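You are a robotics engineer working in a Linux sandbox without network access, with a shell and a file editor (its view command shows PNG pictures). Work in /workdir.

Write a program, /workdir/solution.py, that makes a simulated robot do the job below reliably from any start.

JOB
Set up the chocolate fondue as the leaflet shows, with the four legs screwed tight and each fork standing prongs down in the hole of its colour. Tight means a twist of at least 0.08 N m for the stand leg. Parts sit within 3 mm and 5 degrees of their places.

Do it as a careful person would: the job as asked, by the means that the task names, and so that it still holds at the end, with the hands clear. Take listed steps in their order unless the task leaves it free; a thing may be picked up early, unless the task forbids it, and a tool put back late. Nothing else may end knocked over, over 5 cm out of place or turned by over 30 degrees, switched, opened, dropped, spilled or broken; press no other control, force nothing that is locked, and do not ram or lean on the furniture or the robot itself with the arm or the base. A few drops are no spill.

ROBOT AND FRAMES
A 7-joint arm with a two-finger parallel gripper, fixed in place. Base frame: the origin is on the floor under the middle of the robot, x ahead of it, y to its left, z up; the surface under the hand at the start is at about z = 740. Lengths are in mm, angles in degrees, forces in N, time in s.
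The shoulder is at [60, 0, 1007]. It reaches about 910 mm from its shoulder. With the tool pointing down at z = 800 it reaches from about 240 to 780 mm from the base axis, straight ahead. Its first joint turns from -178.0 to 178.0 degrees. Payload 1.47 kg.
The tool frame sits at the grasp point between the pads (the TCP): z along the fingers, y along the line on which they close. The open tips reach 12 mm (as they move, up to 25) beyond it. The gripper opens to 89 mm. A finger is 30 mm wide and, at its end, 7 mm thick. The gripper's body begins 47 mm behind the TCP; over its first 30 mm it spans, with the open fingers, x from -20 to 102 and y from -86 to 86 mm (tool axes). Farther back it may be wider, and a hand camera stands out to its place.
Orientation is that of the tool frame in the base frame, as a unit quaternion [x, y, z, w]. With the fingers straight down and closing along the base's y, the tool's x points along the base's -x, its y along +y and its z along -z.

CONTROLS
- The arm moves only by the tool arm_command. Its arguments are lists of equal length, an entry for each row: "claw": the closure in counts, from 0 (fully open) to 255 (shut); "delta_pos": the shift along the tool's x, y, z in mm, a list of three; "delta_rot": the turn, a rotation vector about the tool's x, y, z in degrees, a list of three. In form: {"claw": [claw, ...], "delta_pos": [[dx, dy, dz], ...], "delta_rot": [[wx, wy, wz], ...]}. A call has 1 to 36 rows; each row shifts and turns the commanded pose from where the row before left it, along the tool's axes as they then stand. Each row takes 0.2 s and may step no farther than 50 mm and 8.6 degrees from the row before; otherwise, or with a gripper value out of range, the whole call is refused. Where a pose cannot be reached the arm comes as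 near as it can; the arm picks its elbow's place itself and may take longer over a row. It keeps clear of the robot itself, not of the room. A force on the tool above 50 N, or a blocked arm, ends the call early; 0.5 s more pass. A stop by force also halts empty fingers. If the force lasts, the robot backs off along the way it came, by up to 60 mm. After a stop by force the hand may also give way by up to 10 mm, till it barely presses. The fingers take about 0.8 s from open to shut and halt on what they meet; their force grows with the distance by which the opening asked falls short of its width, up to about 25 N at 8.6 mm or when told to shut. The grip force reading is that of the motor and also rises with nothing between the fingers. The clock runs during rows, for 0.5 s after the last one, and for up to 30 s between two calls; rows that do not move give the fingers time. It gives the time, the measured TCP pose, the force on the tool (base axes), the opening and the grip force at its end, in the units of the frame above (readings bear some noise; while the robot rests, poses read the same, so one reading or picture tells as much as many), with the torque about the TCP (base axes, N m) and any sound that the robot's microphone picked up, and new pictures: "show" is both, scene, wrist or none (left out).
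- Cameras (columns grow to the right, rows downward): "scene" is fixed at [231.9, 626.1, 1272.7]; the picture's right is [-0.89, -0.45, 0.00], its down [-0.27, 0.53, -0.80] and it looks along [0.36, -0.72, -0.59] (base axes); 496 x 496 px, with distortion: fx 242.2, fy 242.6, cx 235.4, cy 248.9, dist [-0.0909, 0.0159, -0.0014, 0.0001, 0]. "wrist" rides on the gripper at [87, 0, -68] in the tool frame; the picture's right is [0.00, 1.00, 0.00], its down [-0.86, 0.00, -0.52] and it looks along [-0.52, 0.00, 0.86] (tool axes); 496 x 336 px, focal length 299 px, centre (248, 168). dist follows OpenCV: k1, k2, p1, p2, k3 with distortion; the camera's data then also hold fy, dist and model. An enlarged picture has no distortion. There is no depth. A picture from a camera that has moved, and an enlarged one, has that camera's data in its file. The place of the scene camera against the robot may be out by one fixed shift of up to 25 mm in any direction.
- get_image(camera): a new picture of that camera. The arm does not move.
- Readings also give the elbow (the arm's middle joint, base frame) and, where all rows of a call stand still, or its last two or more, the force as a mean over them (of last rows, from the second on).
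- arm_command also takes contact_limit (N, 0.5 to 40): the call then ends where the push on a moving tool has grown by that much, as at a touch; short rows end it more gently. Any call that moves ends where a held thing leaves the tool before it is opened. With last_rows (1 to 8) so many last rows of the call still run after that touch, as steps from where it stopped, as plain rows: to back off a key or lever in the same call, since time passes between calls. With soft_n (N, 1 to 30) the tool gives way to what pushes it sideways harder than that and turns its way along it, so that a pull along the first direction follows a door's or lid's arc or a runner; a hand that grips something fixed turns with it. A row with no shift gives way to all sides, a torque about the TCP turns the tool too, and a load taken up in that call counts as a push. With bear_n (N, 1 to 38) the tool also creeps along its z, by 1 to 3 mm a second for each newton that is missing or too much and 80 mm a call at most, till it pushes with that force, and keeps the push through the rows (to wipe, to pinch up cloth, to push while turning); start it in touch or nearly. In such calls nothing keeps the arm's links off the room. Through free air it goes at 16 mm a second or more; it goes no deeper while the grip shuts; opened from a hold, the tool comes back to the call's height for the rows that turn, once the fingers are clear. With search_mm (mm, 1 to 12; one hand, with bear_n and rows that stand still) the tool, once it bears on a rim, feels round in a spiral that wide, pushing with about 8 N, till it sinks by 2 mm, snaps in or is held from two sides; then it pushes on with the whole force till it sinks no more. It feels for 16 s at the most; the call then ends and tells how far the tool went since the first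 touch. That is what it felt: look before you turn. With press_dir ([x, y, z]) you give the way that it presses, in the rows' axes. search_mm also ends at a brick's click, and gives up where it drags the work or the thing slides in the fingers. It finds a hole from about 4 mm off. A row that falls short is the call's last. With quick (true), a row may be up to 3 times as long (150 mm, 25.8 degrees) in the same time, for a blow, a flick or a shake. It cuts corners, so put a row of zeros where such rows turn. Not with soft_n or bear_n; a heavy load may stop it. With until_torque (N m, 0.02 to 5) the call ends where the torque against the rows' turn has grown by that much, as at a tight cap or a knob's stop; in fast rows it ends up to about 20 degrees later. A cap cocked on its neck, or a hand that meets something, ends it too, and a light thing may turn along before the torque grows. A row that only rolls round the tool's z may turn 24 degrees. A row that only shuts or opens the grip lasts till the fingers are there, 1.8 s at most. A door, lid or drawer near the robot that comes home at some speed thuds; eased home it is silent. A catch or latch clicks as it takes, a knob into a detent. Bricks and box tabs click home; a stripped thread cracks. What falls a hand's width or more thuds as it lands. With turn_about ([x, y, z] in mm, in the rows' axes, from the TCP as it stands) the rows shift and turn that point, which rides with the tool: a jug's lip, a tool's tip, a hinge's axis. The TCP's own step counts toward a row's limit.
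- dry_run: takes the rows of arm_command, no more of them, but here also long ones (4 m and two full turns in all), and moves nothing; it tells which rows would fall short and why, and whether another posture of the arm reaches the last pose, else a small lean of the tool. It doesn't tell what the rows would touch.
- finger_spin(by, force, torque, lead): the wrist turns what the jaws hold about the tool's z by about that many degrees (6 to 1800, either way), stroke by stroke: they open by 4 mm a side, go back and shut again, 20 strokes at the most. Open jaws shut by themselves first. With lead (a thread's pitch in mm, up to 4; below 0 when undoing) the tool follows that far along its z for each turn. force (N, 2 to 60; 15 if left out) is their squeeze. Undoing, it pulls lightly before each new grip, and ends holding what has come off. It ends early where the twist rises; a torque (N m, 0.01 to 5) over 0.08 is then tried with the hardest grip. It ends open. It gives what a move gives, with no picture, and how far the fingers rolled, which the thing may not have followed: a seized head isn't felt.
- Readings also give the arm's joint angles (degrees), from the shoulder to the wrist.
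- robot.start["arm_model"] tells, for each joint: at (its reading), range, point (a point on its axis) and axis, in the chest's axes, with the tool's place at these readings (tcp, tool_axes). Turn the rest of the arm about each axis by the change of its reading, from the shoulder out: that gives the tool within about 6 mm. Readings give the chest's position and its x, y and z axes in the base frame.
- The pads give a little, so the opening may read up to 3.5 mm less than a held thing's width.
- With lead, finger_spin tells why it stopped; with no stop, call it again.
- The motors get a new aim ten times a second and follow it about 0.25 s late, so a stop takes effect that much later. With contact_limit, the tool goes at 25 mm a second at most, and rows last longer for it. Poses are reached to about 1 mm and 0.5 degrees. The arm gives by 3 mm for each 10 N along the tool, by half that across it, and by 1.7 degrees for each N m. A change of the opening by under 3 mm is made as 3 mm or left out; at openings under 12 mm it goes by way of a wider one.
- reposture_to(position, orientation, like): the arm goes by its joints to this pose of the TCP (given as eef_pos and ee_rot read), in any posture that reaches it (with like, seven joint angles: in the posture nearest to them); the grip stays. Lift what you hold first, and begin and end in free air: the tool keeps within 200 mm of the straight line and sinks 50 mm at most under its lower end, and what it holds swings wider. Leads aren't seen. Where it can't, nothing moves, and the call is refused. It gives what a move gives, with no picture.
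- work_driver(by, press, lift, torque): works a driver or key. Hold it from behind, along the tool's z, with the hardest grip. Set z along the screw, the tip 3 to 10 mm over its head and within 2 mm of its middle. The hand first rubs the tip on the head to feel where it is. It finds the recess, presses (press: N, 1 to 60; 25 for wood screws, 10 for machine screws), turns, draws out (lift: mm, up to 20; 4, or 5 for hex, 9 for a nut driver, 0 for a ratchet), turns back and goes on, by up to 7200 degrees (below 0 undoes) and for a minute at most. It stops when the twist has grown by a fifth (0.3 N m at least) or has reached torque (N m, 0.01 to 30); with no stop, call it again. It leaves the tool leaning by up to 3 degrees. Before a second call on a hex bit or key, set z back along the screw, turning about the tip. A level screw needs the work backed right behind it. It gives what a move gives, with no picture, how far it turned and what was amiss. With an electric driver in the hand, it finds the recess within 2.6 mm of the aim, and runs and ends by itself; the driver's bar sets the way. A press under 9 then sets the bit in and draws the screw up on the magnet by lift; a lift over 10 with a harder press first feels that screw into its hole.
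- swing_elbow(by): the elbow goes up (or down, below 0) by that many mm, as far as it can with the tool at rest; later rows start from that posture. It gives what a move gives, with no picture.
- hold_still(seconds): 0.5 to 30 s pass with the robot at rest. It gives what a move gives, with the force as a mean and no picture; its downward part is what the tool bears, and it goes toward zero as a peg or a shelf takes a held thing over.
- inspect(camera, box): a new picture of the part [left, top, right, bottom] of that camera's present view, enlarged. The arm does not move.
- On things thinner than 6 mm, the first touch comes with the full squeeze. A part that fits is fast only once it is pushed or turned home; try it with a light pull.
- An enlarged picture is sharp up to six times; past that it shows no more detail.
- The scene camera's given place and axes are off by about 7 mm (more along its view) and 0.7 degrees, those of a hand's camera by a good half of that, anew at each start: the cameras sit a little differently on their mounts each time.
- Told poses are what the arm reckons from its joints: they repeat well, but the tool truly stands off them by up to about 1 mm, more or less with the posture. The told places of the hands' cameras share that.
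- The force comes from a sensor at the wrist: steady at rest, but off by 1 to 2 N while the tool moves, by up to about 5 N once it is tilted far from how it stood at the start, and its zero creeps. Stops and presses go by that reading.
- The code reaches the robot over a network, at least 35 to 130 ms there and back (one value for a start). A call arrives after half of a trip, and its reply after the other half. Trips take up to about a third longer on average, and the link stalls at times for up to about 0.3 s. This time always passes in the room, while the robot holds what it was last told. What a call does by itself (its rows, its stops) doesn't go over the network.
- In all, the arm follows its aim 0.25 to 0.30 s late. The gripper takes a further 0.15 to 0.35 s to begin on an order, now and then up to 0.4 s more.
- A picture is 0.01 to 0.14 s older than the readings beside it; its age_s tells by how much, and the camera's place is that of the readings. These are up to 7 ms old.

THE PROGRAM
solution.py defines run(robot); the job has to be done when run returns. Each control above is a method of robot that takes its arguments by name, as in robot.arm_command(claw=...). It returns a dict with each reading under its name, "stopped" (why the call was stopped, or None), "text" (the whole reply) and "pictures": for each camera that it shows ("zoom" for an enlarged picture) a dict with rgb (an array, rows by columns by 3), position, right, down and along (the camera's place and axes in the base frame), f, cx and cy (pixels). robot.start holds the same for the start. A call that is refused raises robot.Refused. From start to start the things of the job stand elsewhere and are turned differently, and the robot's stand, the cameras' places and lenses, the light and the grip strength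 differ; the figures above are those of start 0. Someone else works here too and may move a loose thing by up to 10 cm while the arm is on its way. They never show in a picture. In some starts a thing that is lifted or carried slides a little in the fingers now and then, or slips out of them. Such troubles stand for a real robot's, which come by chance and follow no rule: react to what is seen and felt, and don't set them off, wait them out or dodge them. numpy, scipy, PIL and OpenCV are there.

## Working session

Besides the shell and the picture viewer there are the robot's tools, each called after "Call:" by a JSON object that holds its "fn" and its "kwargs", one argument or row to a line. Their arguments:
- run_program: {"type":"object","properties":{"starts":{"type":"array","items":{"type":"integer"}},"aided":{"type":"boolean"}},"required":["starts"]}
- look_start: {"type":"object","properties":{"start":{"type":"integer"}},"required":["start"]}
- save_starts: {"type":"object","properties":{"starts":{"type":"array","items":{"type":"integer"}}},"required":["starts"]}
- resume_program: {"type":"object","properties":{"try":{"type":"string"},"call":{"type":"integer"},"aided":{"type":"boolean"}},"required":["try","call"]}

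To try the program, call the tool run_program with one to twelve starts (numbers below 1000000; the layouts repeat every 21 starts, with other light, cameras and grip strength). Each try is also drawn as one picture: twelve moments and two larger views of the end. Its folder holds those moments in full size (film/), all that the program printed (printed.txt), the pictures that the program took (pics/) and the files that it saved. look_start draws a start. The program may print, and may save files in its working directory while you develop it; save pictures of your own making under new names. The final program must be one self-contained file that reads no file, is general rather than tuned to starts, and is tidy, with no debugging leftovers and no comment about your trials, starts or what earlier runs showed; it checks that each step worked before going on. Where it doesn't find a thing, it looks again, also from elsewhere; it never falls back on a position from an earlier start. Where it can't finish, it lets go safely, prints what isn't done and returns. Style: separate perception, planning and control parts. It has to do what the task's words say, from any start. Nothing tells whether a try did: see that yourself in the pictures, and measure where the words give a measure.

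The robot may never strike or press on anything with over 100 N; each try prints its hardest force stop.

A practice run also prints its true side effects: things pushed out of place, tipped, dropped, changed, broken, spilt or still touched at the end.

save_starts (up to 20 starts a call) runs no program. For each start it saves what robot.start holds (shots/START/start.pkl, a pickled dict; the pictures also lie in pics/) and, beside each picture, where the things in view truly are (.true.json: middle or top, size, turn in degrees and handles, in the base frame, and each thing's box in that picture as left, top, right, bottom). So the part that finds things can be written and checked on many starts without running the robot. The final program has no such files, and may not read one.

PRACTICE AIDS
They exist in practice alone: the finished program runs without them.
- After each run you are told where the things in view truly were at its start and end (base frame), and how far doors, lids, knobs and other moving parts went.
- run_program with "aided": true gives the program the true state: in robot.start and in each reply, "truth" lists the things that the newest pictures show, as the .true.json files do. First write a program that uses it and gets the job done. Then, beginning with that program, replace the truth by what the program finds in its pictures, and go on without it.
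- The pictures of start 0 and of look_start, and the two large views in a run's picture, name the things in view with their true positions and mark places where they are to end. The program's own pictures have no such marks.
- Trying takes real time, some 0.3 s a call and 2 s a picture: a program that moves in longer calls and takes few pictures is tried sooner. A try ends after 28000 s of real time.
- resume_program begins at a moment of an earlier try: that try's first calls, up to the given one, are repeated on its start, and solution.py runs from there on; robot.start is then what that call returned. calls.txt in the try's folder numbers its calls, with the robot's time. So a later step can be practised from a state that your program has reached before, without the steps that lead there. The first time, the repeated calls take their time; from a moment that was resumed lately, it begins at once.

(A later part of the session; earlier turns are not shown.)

```bash
cd /workdir; cat src/35_plan.py src/37_grasp.py | cut -c1-200
```

```text
# ======================================================================================
# Planning: clearance and routes
# ======================================================================================

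DOWN = turn(X, 180)     # the tool pointing down, its camera toward +x
CLEARANCE = 12.0        # kept by a travelling hand and its load
ROW_LENGTH, ROW_ANGLE = 30.0, 7.0       # how far it travels and turns in one row
LIFT_OFF = 18.0         # how far it goes straight up at least
LOOSE_TOP = 80.0        # the height of the tallest loose part
ALOFT = 1100.0          # a height at which the arm may change its posture freely
NO_LOAD = np.zeros((0, 2, 3))
ROBOT_BASE = revolve([(80, 0), (80, 350), (0, 350)], shift(*SHOULDER[:2], TABLE), 25)


def hand_boxes(opening):
    """The fingers as they are, and the rest of the hand with some room round it."""
    return np.concatenate([finger_boxes(opening), BODY_BOXES + [[-3], [3]]])


def load_boxes(kind, hold):
    """A held part as a few boxes in the tool frame."""
    points = apply(inverse(hold), kind.surface)
    pieces = np.array_split(points[np.argsort(points[:, np.argmax(np.ptp(points, axis=0))])], 5)
    return np.array([[piece.min(0) - 1, piece.max(0) + 1] for piece in pieces])


def gap(points, tool, boxes, most=20.0):
    """How near boxes that ride with the tool come to these points; most if they are farther off."""
    def beyond(local, low, high):
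        return np.maximum(low[:, None] - local, local - high[:, None])

    back, least = inverse(tool), most
    local = back[:3, :3] @ points.T + back[:3, 3:]
    local = local.compress(beyond(local, boxes[:, 0].min(0), boxes[:, 1].max(0)).max(0) < most, 1)
    for low, high in boxes if local.size else ():
        outside = beyond(local, low, high)
        outside = outside.compress(outside.max(0) < least, 1)
        if outside.size:
            least = min(least, (np.linalg.norm(np.maximum(outside, 0), axis=0) + np.minimum(outside.max(0), 0)).min())
    return least


def lowest(tool, boxes):
    """The height of the boxes' lowest corner above the table."""
    return apply(tool, corners(boxes).reshape(-1, 3))[:, 2].min() - TABLE


def arm_is_clear(points, joints):
    """Whether the forearm and the wrist keep away from the table and from these points."""
    tool, origins, _ = chain(joints)
    spine = [origins[3], origins[4], apply(tool, -HAND[2] * Z), apply(tool, -190 * Z)]
    balls = np.vstack([np.linspace(a, b, count) for a, b, count in zip(spine, spine[1:], (6, 3, 3))]
                      + [apply(tool, [-260 * Z])])
    near = points[points[:, 2] > balls[:, 2].min() - 70]
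    return balls[:, 2].min() > TABLE + 70 and not np.any(np.linalg.norm(near[:, None] - balls, axis=-1) < 68)


def backed(tool, length):
    return tool @ shift(z=-length)


class Sweep:
    """A way from one pose to another on an arc round the robot, on which the tool turns one way or the other."""

    def __init__(self, start, goal, way):
        quaternion = Rotation.from_matrix((goal @ inverse(start))[:3, :3]).as_quat()
        twist = wrap(2 * np.degrees(np.arctan2(quaternion[2], quaternion[3])))
        self.start, self.swing = start, rotation_vector(turn(Z, -twist) @ goal @ inverse(start))
        self.a, self.b = start[:3, 3] - SHOULDER, goal[:3, 3] - SHOULDER
        self.arc = wrap(heading(self.b) - heading(self.a))
        self.yaw = sorted((twist - 360, twist, twist + 360), key=lambda angle: abs(angle - self.arc))[way]
        self.angle = np.hypot(self.yaw, np.linalg.norm(self.swing))

    def positions(self, shares):
        a, b = self.a, self.b
        radius = np.interp(shares, [0, 1], [np.hypot(*a[:2]), np.hypot(*b[:2])])
        return SHOULDER + radius[:, None] * direction(heading(a) + shares * self.arc) + np.outer(a[2] + shares * (b[2] - a[2]), Z)

    def rotations(self, shares):
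        return (turn(Z, shares * self.yaw) @ turn(unit(self.swing), shares * np.linalg.norm(self.swing)) @ self.start)[:, :3, :3]

    def rows(self):
        length = np.linalg.norm(self.b - self.a) * (1 + abs(self.arc) / 800)
        shares = np.linspace(0, 1, int(max(length / ROW_LENGTH, self.angle / ROW_ANGLE)) + 2)[1:]
        return list(pose(self.rotations(shares), self.positions(shares)))


def find_route(start, joints, goal, points, hand, load=NO_LOAD):
    """The lowest clear way (up, across, down) and the posture at its end; None if there is none.

    A load is carried low. An empty hand passes over whatever may stand loose on the table.
    """
    boxes, solid = np.concatenate([hand, load]), np.vstack([points, ROBOT_BASE])
    floor = CLEARANCE if len(load) else LOOSE_TOP + CLEARANCE

    def is_free(tool):
        return lowest(tool, boxes) > floor and gap(solid, tool, boxes, CLEARANCE) >= CLEARANCE

    def way_up(tool, height):
        """Straight up, or slanting toward the robot where that is blocked or out of reach."""
        rise = max(height - tool[2, 3], 0)
        off = shift(z=min(rise, LIFT_OFF)) @ tool
        for slope in (0, 0.3, 0.7, 1.2):
            high = shift(*max(rise - LIFT_OFF, 0) * (Z - slope * direction(bearing_of(tool[:3, 3])))) @ off
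            way = steps(off, high, 20, 7)
            if (is_free(high) and np.any(postures(high)[:, 3] > STRAIGHT_ELBOW + 14)
                    and all(gap(points, t, boxes if slope else hand, 2) > 0.5 for t in way)):
                return ([off] + way if rise else []) + [high]
        return None

    for height in min(start[2, 3], goal[2, 3]) + np.array([0, 20, 40, 70, 100, 140, 190, 250, 320]):
        up, down = way_up(start, height), way_up(goal, height)
        for across in (Sweep(up[-1], down[-1], way).rows() for way in (0, 1) if up and down):
            if all(map(is_free, across)):
                route = up + across + down[::-1] + [goal]
                path = track(joints, route)
                if path and all(arm_is_clear(points[::7], q) for q in path[::-3]):
                    return route, path[-1]
    return None


class Terrain:
    """Maps of the table: how high a travelling thing has to stay, and how much open table there is round each spot."""

    CELL, CORNER, SHAPE = 5.0, np.array([-400.0, -1000.0]), (300, 400)

    def __init__(self, scene, points):
        points = np.vstack([points, ROBOT_BASE])
        top = np.full(self.SHAPE, TABLE, np.float32)
        np.maximum.at(top, self.cells(points), points[:, 2])
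        self.height = cv2.dilate(top, cv2.getStructuringElement(cv2.MORPH_ELLIPSE, (7, 7))) + CLEARANCE
        spots = np.column_stack(grid(*map(np.arange, self.SHAPE), [0])) * self.CELL + np.r_[self.CORNER, TABLE]
        in_reach = np.abs(np.linalg.norm((spots - SHOULDER)[:, :2], axis=1) - 520) < 260
        is_open = (scene.is_open(spots, 0) & in_reach).reshape(self.SHAPE) & (top == TABLE)
        self.room = self.CELL * cv2.distanceTransform(is_open.astype(np.uint8), cv2.DIST_L2, 3)

    def cells(self, points):
        index = np.clip(((points[..., :2] - self.CORNER) / self.CELL + 0.5).astype(int), 0, np.subtract(self.SHAPE, 1))
        return index[..., 0], index[..., 1]


def low_routes(terrain, start, goal, hand, load):
    """Ways from start to goal that hug the table; first those on which a fall of the load would do least harm.

    hand and load are points in the tool frame.
    """
    def durations(positions, turned):
        return np.maximum(np.linalg.norm(np.diff(positions, axis=0), axis=1) / ROW_LENGTH, np.diff(turned) * sweep.angle / ROW_ANGLE)

    shares, found = np.linspace(0, 1, 48), []
    for way in (0, 1):
        sweep, options = Sweep(start, goal, way), []
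        for first, last in ((0, 1), (0, 0.6), (0.4, 1)):
            turned = np.clip((shares - first) / (last - first), 0, 1)
            body = np.vstack([load, hand]) @ np.swapaxes(sweep.rotations(turned), 1, 2)
            for power, *bulge in zip(*grid((2, 5), span(240, 60), span(240, 60), [0])):
                path = sweep.positions(shares) * [1, 1, 0] + np.outer(1 - np.abs(2 * shares - 1) ** power, bulge)
                radii = np.linalg.norm((path - SHOULDER)[:, :2], axis=1)
                if radii.min() < min(270, *radii[[0, -1]]) or radii.max() > max(720, *radii[[0, -1]]):
                    continue
                cells = terrain.cells(body + path[:, None])
                needed = np.maximum((terrain.height[cells] - body[..., 2]).max(1), np.where(shares == 1, goal[2, 3], 0))
                needed[0] = max(needed[0], start[2, 3] + LIFT_OFF)
                times = np.r_[0, np.cumsum(durations(path, turned))]
                path[:, 2] = np.max(needed - ROW_LENGTH * np.maximum(np.abs(times[:, None] - times) - 0.5, 0), axis=1)
                fall = path[:, 2] + body[:, :len(load), 2].mean(1) - TABLE
                crowding = np.clip(1 - terrain.room[cells][:, :len(load)] / (15 + 0.3 * fall[:, None]), 0, 1).mean(1)
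                harm = 1 + fall / 50 + 4 * np.minimum(2 * crowding, 1)
                risk = harm[1:] @ durations(path, turned) + (harm[[0, -1]] @ (path[[0, -1], 2] - [start[2, 3], goal[2, 3]])) / 20
                options.append((risk, sweep, path, turned, np.r_[0, np.cumsum(durations(path, turned))]))
        found += sorted(options, key=lambda option: option[0])[:60]
    for _, sweep, path, turned, times in sorted(found, key=lambda option: option[0]):
        ticks = np.linspace(0, times[-1], int(times[-1]) + 2)
        yield list(pose(sweep.rotations(np.interp(ticks, times, turned)), np.column_stack([np.interp(ticks, times, p) for p in path.T])))


def find_escape(start, joints, points, boxes):
    """A way in small steps to the free air over the table, and the posture there; None if there is none."""
    solid = np.vstack([points, ROBOT_BASE])

    def remaining(tool):
        return max(ALOFT - tool[2, 3], 0) + max(abs(np.hypot(*(tool[:3, 3] - SHOULDER)[:2]) - 470) - 70, 0)

    def room_at(tool):
        return min(lowest(tool, boxes), gap(solid, tool, boxes, 2 * CLEARANCE))

    def moves(tool):
        inward = -direction(bearing_of(tool[:3, 3]))
        for way in (Z, inward, Z + inward, Z - inward, -tool[:3, 2], np.cross(Z, inward), np.cross(inward, Z)):
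            yield shift(*20 * unit(way)) @ tool
        if angle_between(tool[:3, 2], -Z) > 7:
            yield tool @ turn(unit(np.cross(Z, -tool[2, :3])), 7)

    queue, seen, order = [(0, 0, [start], joints, room_at(start))], set(), itertools.count(1)
    while queue and len(seen) < 4000:
        _, _, way, joints, room = heapq.heappop(queue)
        if remaining(way[-1]) == 0:
            return way, joints
        for tool in moves(way[-1]):
            key = (*np.round(tool[:3, 3] / 10), *np.round(tool[:3, 2] * 10))
            more = room_at(tool)
            path = key not in seen and more >= min(room - 0.2, CLEARANCE) and track(joints, [tool])
            if path and arm_is_clear(points[::7], path[0]):
                seen.add(key)
                rank = remaining(tool) + 0.5 * strain(path[0]) + 2 * len(way) - more
                heapq.heappush(queue, (rank, next(order), way + [tool], path[0], more))
    return None


def looking_at(point, range_, bearing, slant, roll=0.0):
    """The tool's pose for a camera that looks at point, toward the bearing and this far off plumb."""
    camera = turn(Z, bearing) @ turn(Y, -slant) @ turn(Z, roll) @ frame(-Z, -Y)
    return pose(position=point) @ camera @ shift(z=-range_) @ inverse(CAMERA_IN_TOOL)


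def bearing_of(point):
    return heading(point - SHOULDER)


def overhead(point, range_, points, yaw=None, least_slant=0):
    """An easy pose, well clear of the points, from which the camera looks down at a point.

    The picture's top is toward yaw, or else away from the robot.
    """
    bearing = bearing_of(point)
    options = []
    for slant, farther in itertools.product((0, 8, -8, 16, -16, 24, -24, 32, -32, 42), (0, 50, 100)):
        tool = looking_at(point, range_ + farther, bearing, slant, 0 if yaw is None else wrap(yaw - bearing))
        joints = easiest_posture(tool)
        if joints is not None and abs(slant) >= least_slant and gap(points, tool, hand_boxes(FULL_OPENING), 25) >= 25:
            options.append((strain(joints) + 2 * abs(slant) + max(0, 25 - joints[5]) + farther, slant, tool))
    if not options:
        raise Trouble("a view is out of reach")
    return min(options, key=lambda option: option[:2])[2]


def all_round(point, range_, points):
    """Up to four easy poses from which the camera looks at a point from different sides, the first from above."""
    def sight(tool):
        return tool[:3, :3] @ CAMERA_IN_TOOL[:3, 2]

    chosen = [overhead(point, range_, points)]
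    for slant, offset in itertools.product((22, 36, 50), (90, -90, 0, 180, 45, -45)):
        tool = looking_at(point, range_, bearing_of(point) + offset, slant, -offset)
        if len(chosen) < 4 and all(angle_between(sight(tool), sight(other)) > 18 for other in chosen):
            joints = easiest_posture(tool)
            if joints is not None and strain(joints) < 110 and gap(points, tool, hand_boxes(FULL_OPENING), 25) >= 25:
                chosen.append(tool)
    return chosen


# ======================================================================================
# Planning: grasps and transfers
# ======================================================================================

APPROACH = 70.0         # how far from a part the hand stops to look at it
ANY_SPIN = np.arange(0, 360, 15.0)
LEANS = (0, 8, -8, 16, -16, 25, -25, 35, -35)


@dataclass(eq=False)
class Grasp:
    hold: np.ndarray        # the tool's pose in the part's frame
    width: float            # of the part between the pads
    opening: float          # with which the fingers come
    cost: float
    skew: np.ndarray = field(default_factory=pose)      # how the closing fingers turn the part

    def entry(self, at):
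        return at @ self.skew @ self.hold


def grasps_from_above(width, room, tip_height, bite, radius=0.0, leans=LEANS, cost=0.0):
    """Grasps on an upright part, across its middle or, with a radius, on its wall.

    The pads cover `bite` of it, and their lowest corner stays at tip_height.
    """
    for yaw, lean, flip in itertools.product(ANY_SPIN, leans, (0, 180) if radius else (0,)):
        sine, cosine = abs(np.sin(np.radians(lean))), np.cos(np.radians(lean))
        centre = turn(Z, yaw) @ shift(0, radius, tip_height + bite) @ turn(Z, flip) @ turn(Y, lean) @ DOWN
        beyond = (bite - 15 * sine) / cosine
        if beyond > 3:
            yield Grasp(backed(centre, tip_depth(width) - beyond), width, width + room, cost + 1.5 * abs(lean))


def grasps_on_rod(part, width, ways, best_height, cost=0.0, room=12.0):
    """Grasps on a rod that lies, where it is this wide.

    Each way gives the height on the rod, how the tool leans along it, how it is rolled about it
    and how skew it comes to it.
    """
    axis = np.outer(span(40, 0.5), Z)
    wider = part.kind.surface[np.abs(part.kind.surface[:, 1]) > max(width / 2 + 0.5, 4)]

    def on_pads(tips, points):
        local = apply(inverse(tips), points)
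        return points[(np.abs(local[:, 0]) < 15) & (local[:, 2] < 0)]

    for (height, lean, roll, skew), flip in itertools.product(ways, (0, 180)):
        below = min(apply(part.at, height * Z)[2] - part.floor - 1.6, 11)
        opening = width + room + 0.6 * abs(skew)
        turned = pose(about(2, roll) @ about(1, 90 + lean) @ about(2, flip))
        dip = 15 * abs(turned[0, 0]) + (opening / 2 + 7) * abs(turned[0, 1])
        tips = turned @ shift(z=(below - dip) / turned[0, 2])
        cover = tips[0, 3] / np.cos(np.radians(roll)) + 15 * abs(np.sin(np.radians(lean)))
        if cover > 2.5:
            tips = shift(z=height - on_pads(tips, axis)[:, 2].mean()) @ tips
            if not len(on_pads(tips, wider)):
                more = abs(roll) + 3 * abs(skew) + 10 * max(6 - cover, 0) + 0.5 * abs(height - best_height)
                yield Grasp(backed(tips, tip_depth(width)), width, opening, cost + more,
                            shift(z=height) @ turn(X, skew) @ shift(z=-height))


def grasps_end_to_end(part, low, high, reach, cost):
    """Grasps on the ends of the piece of a rod between these heights, with the tips this far past its axis at most."""
    height = apply(part.at, np.outer([low - 7, high + 7], Z))[:, 2].min() - part.floor
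    for roll, aside, flip in itertools.product(span(40, 5), span(10, 2), (0, 180)):
        tips = turn(Z, roll) @ frame(X, Y) @ shift(aside) @ turn(Z, flip)
        beyond = min((height - 1.6 - tips[0, 3] - 15 * abs(tips[0, 0])) / tips[0, 2], reach)
        if beyond >= min(reach, 0):
            hold = shift(z=(low + high) / 2) @ backed(tips, tip_depth(high - low) - beyond)
            yield Grasp(hold, high - low, min(high - low + 12, FULL_OPENING), cost + abs(roll) + abs(aside))


def odd_grasps(part):
    """Many more grasps on a leg or a fork that lies where the usual ones can't be made, as beside a wall."""
    if not part.kind.is_rod or upright(part.at):
        return []

    def ways(low, high, count, roll, skew):
        limits = np.array([60, roll, skew])
        return np.random.default_rng(0).uniform([low, *-limits], [high, *limits], (count, 4))

    width, heights = (16, (20, 66)) if part.kind is LEG else (HANDLE_WIDTH, (106, 164))
    grasps = [*grasps_on_rod(part, width, ways(*heights, 8000, 18, 45), np.mean(heights)),
              *grasps_on_rod(part, width, ways(*heights, 2000, 40, 0), np.mean(heights), cost=30, room=6.0)]
    if part.kind is LEG:
        return [*grasps, *grasps_end_to_end(part, 0, 79.5, 6, cost=30)]
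    return [*grasps, *grasps_on_rod(part, 4, ways(0, 86, 2000, 25, 0), 70, cost=30, room=9.0),
            *grasps_end_to_end(part, 100, 170, -1.2, cost=80)]


def grasps_for(part):
    kind, ways = part.kind, itertools.product
    leans = LEANS + (45, -45, 55, -55) * (not upright(part.at))
    if kind is FORK and upright(part.at):
        return [*grasps_from_above(HANDLE_WIDTH, 12, 140, 26)]
    if kind is FORK:
        return [replace(grasp, cost=grasp.cost + 40 * (grasp.hold[2, 0] < 0))       # best with the camera at the handle's end
                for grasp in grasps_on_rod(part, HANDLE_WIDTH, ways([125], span(48, 6), span(30, 7.5), [0]), 125)]
    if kind is LEG and not upright(part.at):
        return [*grasps_on_rod(part, 16, ways([55, 63, 34], span(50, 10), span(12, 6), [0]), 55),
                *grasps_on_rod(part, 16, ways([50, 62, 38], span(50, 10), span(8, 8), (-35, -20, 20, 35)), 50),
                *grasps_on_rod(part, 22.4, ways([5], span(56, 8), span(8, 8), [0]), 5, cost=90)]
    if kind is LEG:
        return [*grasps_from_above(16, 14, 47, 22, leans=(0, 15, -15, 30, -30, 45, -45))]
    if kind is HOLDER:
        return [*grasps_from_above(47, 14, 8, 7.6)]
    if kind is TEA_LIGHT:
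        return [*grasps_from_above(38.4, 14, 11.5, 6.5)]
    if kind is RING:
        return [*grasps_from_above(27, 14, 3, 10.5, 54.5)]
    if kind is POT:
        return [*grasps_from_above(8, 16, 34, 28, 49.5, leans)]
    if kind is LID:
        return [*grasps_from_above(26, 16, 25, 16, leans=leans)]
    return [*grasps_from_above(55.4, 14, 15, 17, leans=leans), *grasps_from_above(8, 14, 15, 17, 23.7, leans, 15)]


def spun(at, spins=ANY_SPIN):
    """The poses that a part has when it is turned about its own axis."""
    return list(at @ turn(Z, np.asarray(spins, float)))


def free_spots(scene, part, count=3):
    """Roomy places on the table within easy reach, for putting a part down."""
    points = scene.obstacles(without=part)[::5, :2]
    radius, bearing = grid(np.arange(340, 640, 20.0), bearing_of(scene.board[:3, 3]) + span(66, 3))
    spots = radius[:, None] * direction(bearing) + SHOULDER * [1, 1, 0]
    room = cKDTree(points).query(spots[:, :2])[0]
    cost = 0.25 * np.abs(radius - 480) + 0.05 * np.linalg.norm(spots[:, :2] - part.middle[:2], axis=1) - np.minimum(room, 100)
    chosen = []
    for spot in spots[np.argsort(cost)]:
        on_mat = apply(inverse(scene.board), spot)[1] > MAT_END + 60
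        if on_mat and scene.is_open(spot, 45) and all(np.linalg.norm(spot - other) > 70 for other in chosen):
            chosen.append(spot)
            if len(chosen) == count:
                break
    return chosen


def resting_places(scene, part, rest, headings=(0,)):
    """Poses in which the part rests on the table in this way, turned by these angles from the robot's bearing."""
    points = cKDTree(scene.obstacles(without=part))
    centred = shift(*-apply(rest, part.kind.middle)[:2]) @ rest
    places = [shift(*spot) @ turn(Z, bearing_of(spot) + angle) @ centred
              for spot in free_spots(scene, part, 5) for angle in headings]
    rooms = [points.query(apply(at, part.kind.surface[::7]), distance_upper_bound=40)[0].min() for at in places]
    ends = [apply(at, np.outer(part.kind.box[:, 2], Z)) for at in places]
    return [at for at, room, both in zip(places, rooms, ends) if room > 15 and scene.is_open(both, 25).all()]


@dataclass
class Transfer:
    grasp: Grasp
    posture: np.ndarray     # of the arm as it comes to the part
    target: np.ndarray      # the part's pose at the end
    cost: float


class Planner:
    """Chooses how to take one part and how to put it down."""

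    def __init__(self, scene, part):
        self.scene, self.part, self.points = scene, part, scene.obstacles(without=part)
        self.tree, self.stances, self.failed = cKDTree(self.points), {}, scene.failed_grasps

    def stance(self, tool, opening, rise):
        """The cost and posture of a tool that comes down by rise and leaves along its axis."""
        key = (*np.round(tool[:3].ravel(), 2), opening, rise)
        if key not in self.stances:
            self.stances[key] = self.rate(tool, opening, rise)
        return self.stances[key]

    def rate(self, tool, opening, rise):
        boxes = hand_boxes(opening)
        found = postures(tool) if lowest(tool, boxes) > 0.8 else []
        if not len(found):
            return np.inf, None
        near = self.points[self.tree.query_ball_point(backed(tool, 90)[:3, 3], 220)]
        ways = ([backed(tool, length) for length in np.linspace(0, APPROACH, 4)]
                + [shift(z=height) @ tool for height in np.arange(rise, 0, -25)])
        room = 10.0
        for way in ways:
            room = gap(near, way, boxes, room)
            if room < 1.2 or lowest(way, boxes) < 0.8:
                return np.inf, None
        for joints in found[np.argsort(strain(found))][:60:6]:
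            if arm_is_clear(self.points[::7], joints):
                wrist = chain(joints)[1][4] - SHOULDER
                stretch = max(np.linalg.norm(wrist + way[:3, 3] - tool[:3, 3]) for way in ways) - FULL_STRETCH
                return (strain(joints) + 0.6 * (10 - room) ** 2 + 2 * max(25 - lowest(tool, BODY_BOXES), 0)
                        + 2 * max(stretch + 20, 0)), joints
        return np.inf, None

    def picks(self, grasps):
        """(cost, grasp, posture) for the grasps that can be made, the best first."""
        own, found, best = self.part.points, [], np.inf
        for grasp in sorted(grasps, key=lambda g: g.cost):
            if grasp.cost > best + 60:
                break
            tool = grasp.entry(self.part.at)
            cost, joints = self.stance(tool, grasp.opening, 0)
            if joints is not None and gap(own, tool, hand_boxes(grasp.opening), 3) > 2:
                cost += sum(40 for other in self.failed if is_near(tool, other, 15, 20))
                found.append((cost + grasp.cost, grasp, joints))
                best = min(best, found[-1][0])
        return sorted(found, key=lambda pick: pick[0])

    def placings(self, grasp, start, targets, rise):
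        """(cost, target) for the targets at which a part that is held so can be put down."""
        for target in targets:
            tips = lowest(target @ grasp.hold, finger_boxes(grasp.width))
            target = shift(z=np.clip(1 - tips, 0, 8 * (not upright(target)))) @ target
            tool = target @ grasp.hold
            arc = turn(Z, bearing_of(tool[:3, 3]) - bearing_of(start[:3, 3]))
            cost = self.stance(tool, grasp.width + RELEASE, rise)[0]
            if cost < np.inf:
                cost += 0.15 * np.linalg.norm(rotation_vector(inverse(arc @ start) @ tool))
                yield cost + 60 * (self.part.kind is LEG and not upright(target)), target

    def strain_below(self, joints, tool, rise):
        """The worst strain as the arm goes down by rise to this pose and then away; infinite if it can't."""
        path = track(joints, steps(shift(z=rise + 0.1) @ tool, tool, 20, 7) + steps(tool, backed(tool, APPROACH), 20, 7))
        return strain(np.array(path)).max() if path and all(arm_is_clear(self.points[::7], q) for q in path) else np.inf

    def carry(self, grasp, start, joints, target, rise):
        """The route that brings the held part to `rise` above the target, and the worst strain from there on.

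        None if there is no route, or if the arm can't go on down and away from its end.
        """
        tool = target @ grasp.hold
        route = find_route(start, joints, shift(z=rise) @ tool, self.points, hand_boxes(grasp.width),
                           load_boxes(self.part.kind, grasp.hold))
        worst = self.strain_below(route[1], tool, rise) if route else np.inf
        return (route[0], worst) if worst < np.inf else None

    def carry_low(self, grasp, start, joints, target, rise, limit):
        """A route to the same end that hugs the table; None if there is none within this limit of strain."""
        kind, hand, goal = self.part.kind, hand_boxes(grasp.width), shift(z=rise) @ target @ grasp.hold
        hull = np.vstack([box_points(np.eye(4), *box, 22) for box in hand])
        load = apply(inverse(grasp.hold), kind.surface[::len(kind.surface) // 150])
        for across in low_routes(Terrain(self.scene, self.points), start, goal, hull, load):
            up, down = steps(start, across[0], 20, 7), steps(across[-1], goal, 20, 7)
            route = up + across + across[-1:] + down + [goal]
            path = track(joints, route)
            if (path and all(gap(self.points, tool, hand, 2) > 0.5 for tool in up + down)
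                    and all(gap(self.points, tool, hand, 7) >= 7 for tool in across)
                    and all(arm_is_clear(self.points[::7], q) for q in path[::-2])
                    and self.strain_below(path[-1], target @ grasp.hold, rise) < limit):
                return route
        return None

    def transfer(self, grasps, targets, rise, limit=np.inf):
        """The best way to move the part to one of the targets; None if there is none within the limit of cost."""
        options, bound, best = [], limit, None
        for cost, grasp, joints in self.picks(grasps):
            if cost > bound or len(options) > 600:
                break
            for more, target in self.placings(grasp, grasp.entry(self.part.at), targets, rise):
                options.append(Transfer(grasp, joints, target, cost + more))
                bound = min(bound, cost + more + 40)
        for plan in sorted(options, key=lambda option: option.cost)[:40]:
            if plan.cost >= (best.cost if best else limit):
                break
            start = plan.grasp.entry(self.part.at)
            reached = track(plan.posture, steps(start, backed(start, APPROACH), 20, 7))
            carried = reached and self.carry(plan.grasp, start, plan.posture, plan.target, rise)
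            if carried:
                plan = replace(plan, posture=reached[-1], cost=plan.cost + 0.5 * max(carried[1] - 60, 0))
                best = plan if best is None or plan.cost < best.cost else best
        return best


def low_views(scene, part):
    """Poses of the tool from which the camera sees under a part's rim, from different sides, the easiest first."""
    planner, options = Planner(scene, part), []
    for offset, slant, roll in itertools.product(span(120, 20), (62, 55), (180, 0)):
        tool = looking_at(part.middle, 270, bearing_of(part.middle) + offset, slant, roll)
        cost = planner.stance(tool, FULL_OPENING, 0)[0]
        sight = np.linspace(part.middle, apply(tool, CAMERA_IN_TOOL[:3, 3]), 12)[3:]
        if cost < np.inf and lowest(tool, hand_boxes(FULL_OPENING)) > 40:
            options.append((cost + 62 - slant + max(35 - planner.tree.query(sight)[0].min(), 0), offset, tool))
    chosen = []
    for _, offset, tool in sorted(options, key=lambda option: option[0]):
        if all(abs(offset - other) > 30 for other, _ in chosen):
            chosen.append((offset, tool))
    return [tool for _, tool in chosen]
```

```bash
cd /workdir; cp -r src src_bak9; for f in src/*.py; do awk -v f=$f 'length>120 {print f":"FNR": "$0}' $f; done; cat ed.py
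```

```text
src/20_vision.py:110:         heights, radii, angles, kind, taper = (a.ravel() for a in np.broadcast_arrays(heights, radii, angles, kind, taper))
src/20_vision.py:149:         tangent = np.where((side | (kind == self.LINE))[:, None], axis + taper[:, None] * radial, np.cross(axis, radial))
src/22_parts.py:33:     return (rgb[..., 1] > 1.25 * rgb[..., 2] + 5) & (rgb[..., 0] > 0.95 * rgb[..., 1]) & (rgb[..., 0] < 1.9 * rgb[..., 1])
src/22_parts.py:120:     [Rest(lying(11.7, -3), 10, ANY_TURN), Rest(STANDING, 5, cue=Outline().rim(5, 11.5), patches=[(circle(9, 5), is_dark)])],
src/22_parts.py:145:     [Rest(STANDING, 62, cue=Outline().rim(62, 52.4, 48).rim(62, 48.85, 48), patches=[(circle(25, 55), is_not(is_orange))])])
src/22_parts.py:180:         light, dark = (np.mean([sample(v.tone, v.project(apply(poses, p))) for v in views], axis=0) for p in kind.bright)
src/22_parts.py:280: RING_FROM_LOW = Outline().rim(13.6, 68.1, 72).rim(13.2, 43.8, 48).end(9.3, 68.1, False, 24, angles=(20, 160)).sides((10, 13), 68.2, 3)
src/22_parts.py:357:         return score([top], HANDLE_TOP, found, blur, least=1) + share * score([foot], HANDLE_FOOT, found, 0.7, least=1) - doubt
src/22_parts.py:362:     match, strides = matches(moves, 0.45, 0), np.array(grid(span(1.6, 1.6), span(0.3, 0.3), span(0.3, 0.3), span(1.6, 1.6)))
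src/22_parts.py:367:     found = fit([top], HANDLE_TOP, poses(moves[:, np.argmax(match)]), [1.5, 1, 1, 0.5, 0.5, 1.5], sight, (0.4, 0.3, 0.25))
src/25_board.py:35: LANDMARKS = np.array([[x, y, height] for places, height in ((HOLES, BLOCK_TOP), (STUDS, STUD_TOP), (DISH_SEATS, BOARD_TOP))
src/25_board.py:131:     Outline().line([0, -205, 3], [0, 205, 3], 30).line([5, 210, 3], [60, 210, 3], 8).line([5, -210, 3], [60, -210, 3], 8),
src/25_board.py:134:     Outline().line([5, 0, 30], [125, 0, 30], 14).line([0, 5, 30], [0, 120, 30], 10).line([130, 5, 30], [130, 120, 30], 10),
src/25_board.py:151:     for along, across, yaws, blur in ((span(50, 3), span(48, 8), span(4, 2), 4), (span(4, 1), span(30, 2), span(2, 1), 2)):
src/25_board.py:226:         places = [shift(*part.at[:2, 3], TABLE) @ turn(Z, heading(part.at[:3, 2])) for part in self.parts if part.in_rack]
src/25_board.py:267:                                   or cKDTree(points).query(self.obstacles(), distance_upper_bound=play + 3)[0].min() < np.inf)
src/25_board.py:281:     """(likeness, part) for further parts of this kind that the views show resting at these heights, the surest first."""
src/25_board.py:287:         starts = scan(view, rest.cue or kind.outline_at(poses), rest.patches or kind.patches, poses, floor + rest.height, 0.12)
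src/25_board.py:288:         for start in [at for _, at in starts if scene.has_room_for(Part(kind, at, floor=floor), [0.7])][:3 + 2 * kind.count]:
src/27_strays.py:78:     return score([view], POT_GRIP, poses, 1.0, least=1) * test(sample(view.rgb, view.project(apply(poses, spots)))).mean(-1)
src/27_strays.py:119:         starts += scan(views[0], fall.cue, patches, fall.poses(height, tilt), height, 0.1, depth=99)[:30 if kind.is_rod else 3]
src/27_strays.py:136:     part = Part(kind, shift(z=sunk) @ at, colour_of(views[0], kind, at), scene.floor_under(pivot), askew=not kind.is_rod)
src/27_strays.py:154:         return surest((sure * (1 if aim is None else np.exp(-np.linalg.norm((apply(at, kind.middle) - aim)[:2]) / 500)), at)
src/30_kin.py:64:             found.append(np.column_stack([*np.degrees([q1, q2, q3]), q4, *np.degrees([q5, q6]), q7])[np.abs(share) <= 1])
src/35_plan.py:79:         return SHOULDER + radius[:, None] * direction(heading(a) + shares * self.arc) + np.outer(a[2] + shares * (b[2] - a[2]), Z)
src/35_plan.py:82:         return (turn(Z, shares * self.yaw) @ turn(unit(self.swing), shares * np.linalg.norm(self.swing)) @ self.start)[:, :3, :3]
src/35_plan.py:150:         return np.maximum(np.linalg.norm(np.diff(positions, axis=0), axis=1) / ROW_LENGTH, np.diff(turned) * sweep.angle / ROW_ANGLE)
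src/35_plan.py:171:                 risk = harm[1:] @ durations(path, turned) + (harm[[0, -1]] @ (path[[0, -1], 2] - [start[2, 3], goal[2, 3]])) / 20
src/35_plan.py:176:         yield list(pose(sweep.rotations(np.interp(ticks, times, turned)), np.column_stack([np.interp(ticks, times, p) for p in path.T])))
src/37_grasp.py:100:         return [replace(grasp, cost=grasp.cost + 40 * (grasp.hold[2, 0] < 0))       # best with the camera at the handle's end
src/37_grasp.py:132:     cost = 0.25 * np.abs(radius - 480) + 0.05 * np.linalg.norm(spots[:, :2] - part.middle[:2], axis=1) - np.minimum(room, 100)
src/37_grasp.py:225:         path = track(joints, steps(shift(z=rise + 0.1) @ tool, tool, 20, 7) + steps(tool, backed(tool, APPROACH), 20, 7))
src/38_seats.py:48:     [Seat(f"{corner(x, y)} leg", LEG, shift(x, y, BOARD_TOP), STUD_TOP - BOARD_TOP, THREAD_LENGTH, play=1.8) for x, y in STUDS]
src/38_seats.py:55:     + [Seat(f"{('inner', 'middle', 'outer')[i % 3]} {side(HOLES[i][1])} fork", FORK, shift(*HOLES[i], FORK_FOOT), 60.0, hole=i)
src/38_seats.py:111:         onward = ([grasp for grasp in grasps if part.kind is not LEG or grasp.cost == 0], seat.targets(scene), seat.rise)
src/45_eyes.py:143:         doubtful = [other for other in scene.parts if not other.placed and showing([view], other.kind.outline, other.at, 0.9)
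src/45_eyes.py:182:         """Looks for a part that is not accounted for, round this point and then all over the table; whether it was found."""
src/50_hands.py:218:             arm.align(shift(*(place - arm.tool)[:2, 3]) @ frame(-Z, arm.tool[:3, 0], arm.tool[:3, 3]) if rolled else arm.tool)
def sub(f,a,b):
    f=f if '/' in f else 'src/'+f
    s=open(f).read(); assert s.count(a)==1,(f,s.count(a),a); open(f,'w').write(s.replace(a,b))
def between(f,a,z,b):
    f=f if '/' in f else 'src/'+f
    s=open(f).read(); i=s.index(a); j=s.index(z,i+1) if z else len(s); open(f,'w').write(s[:i]+b+s[j:])
```

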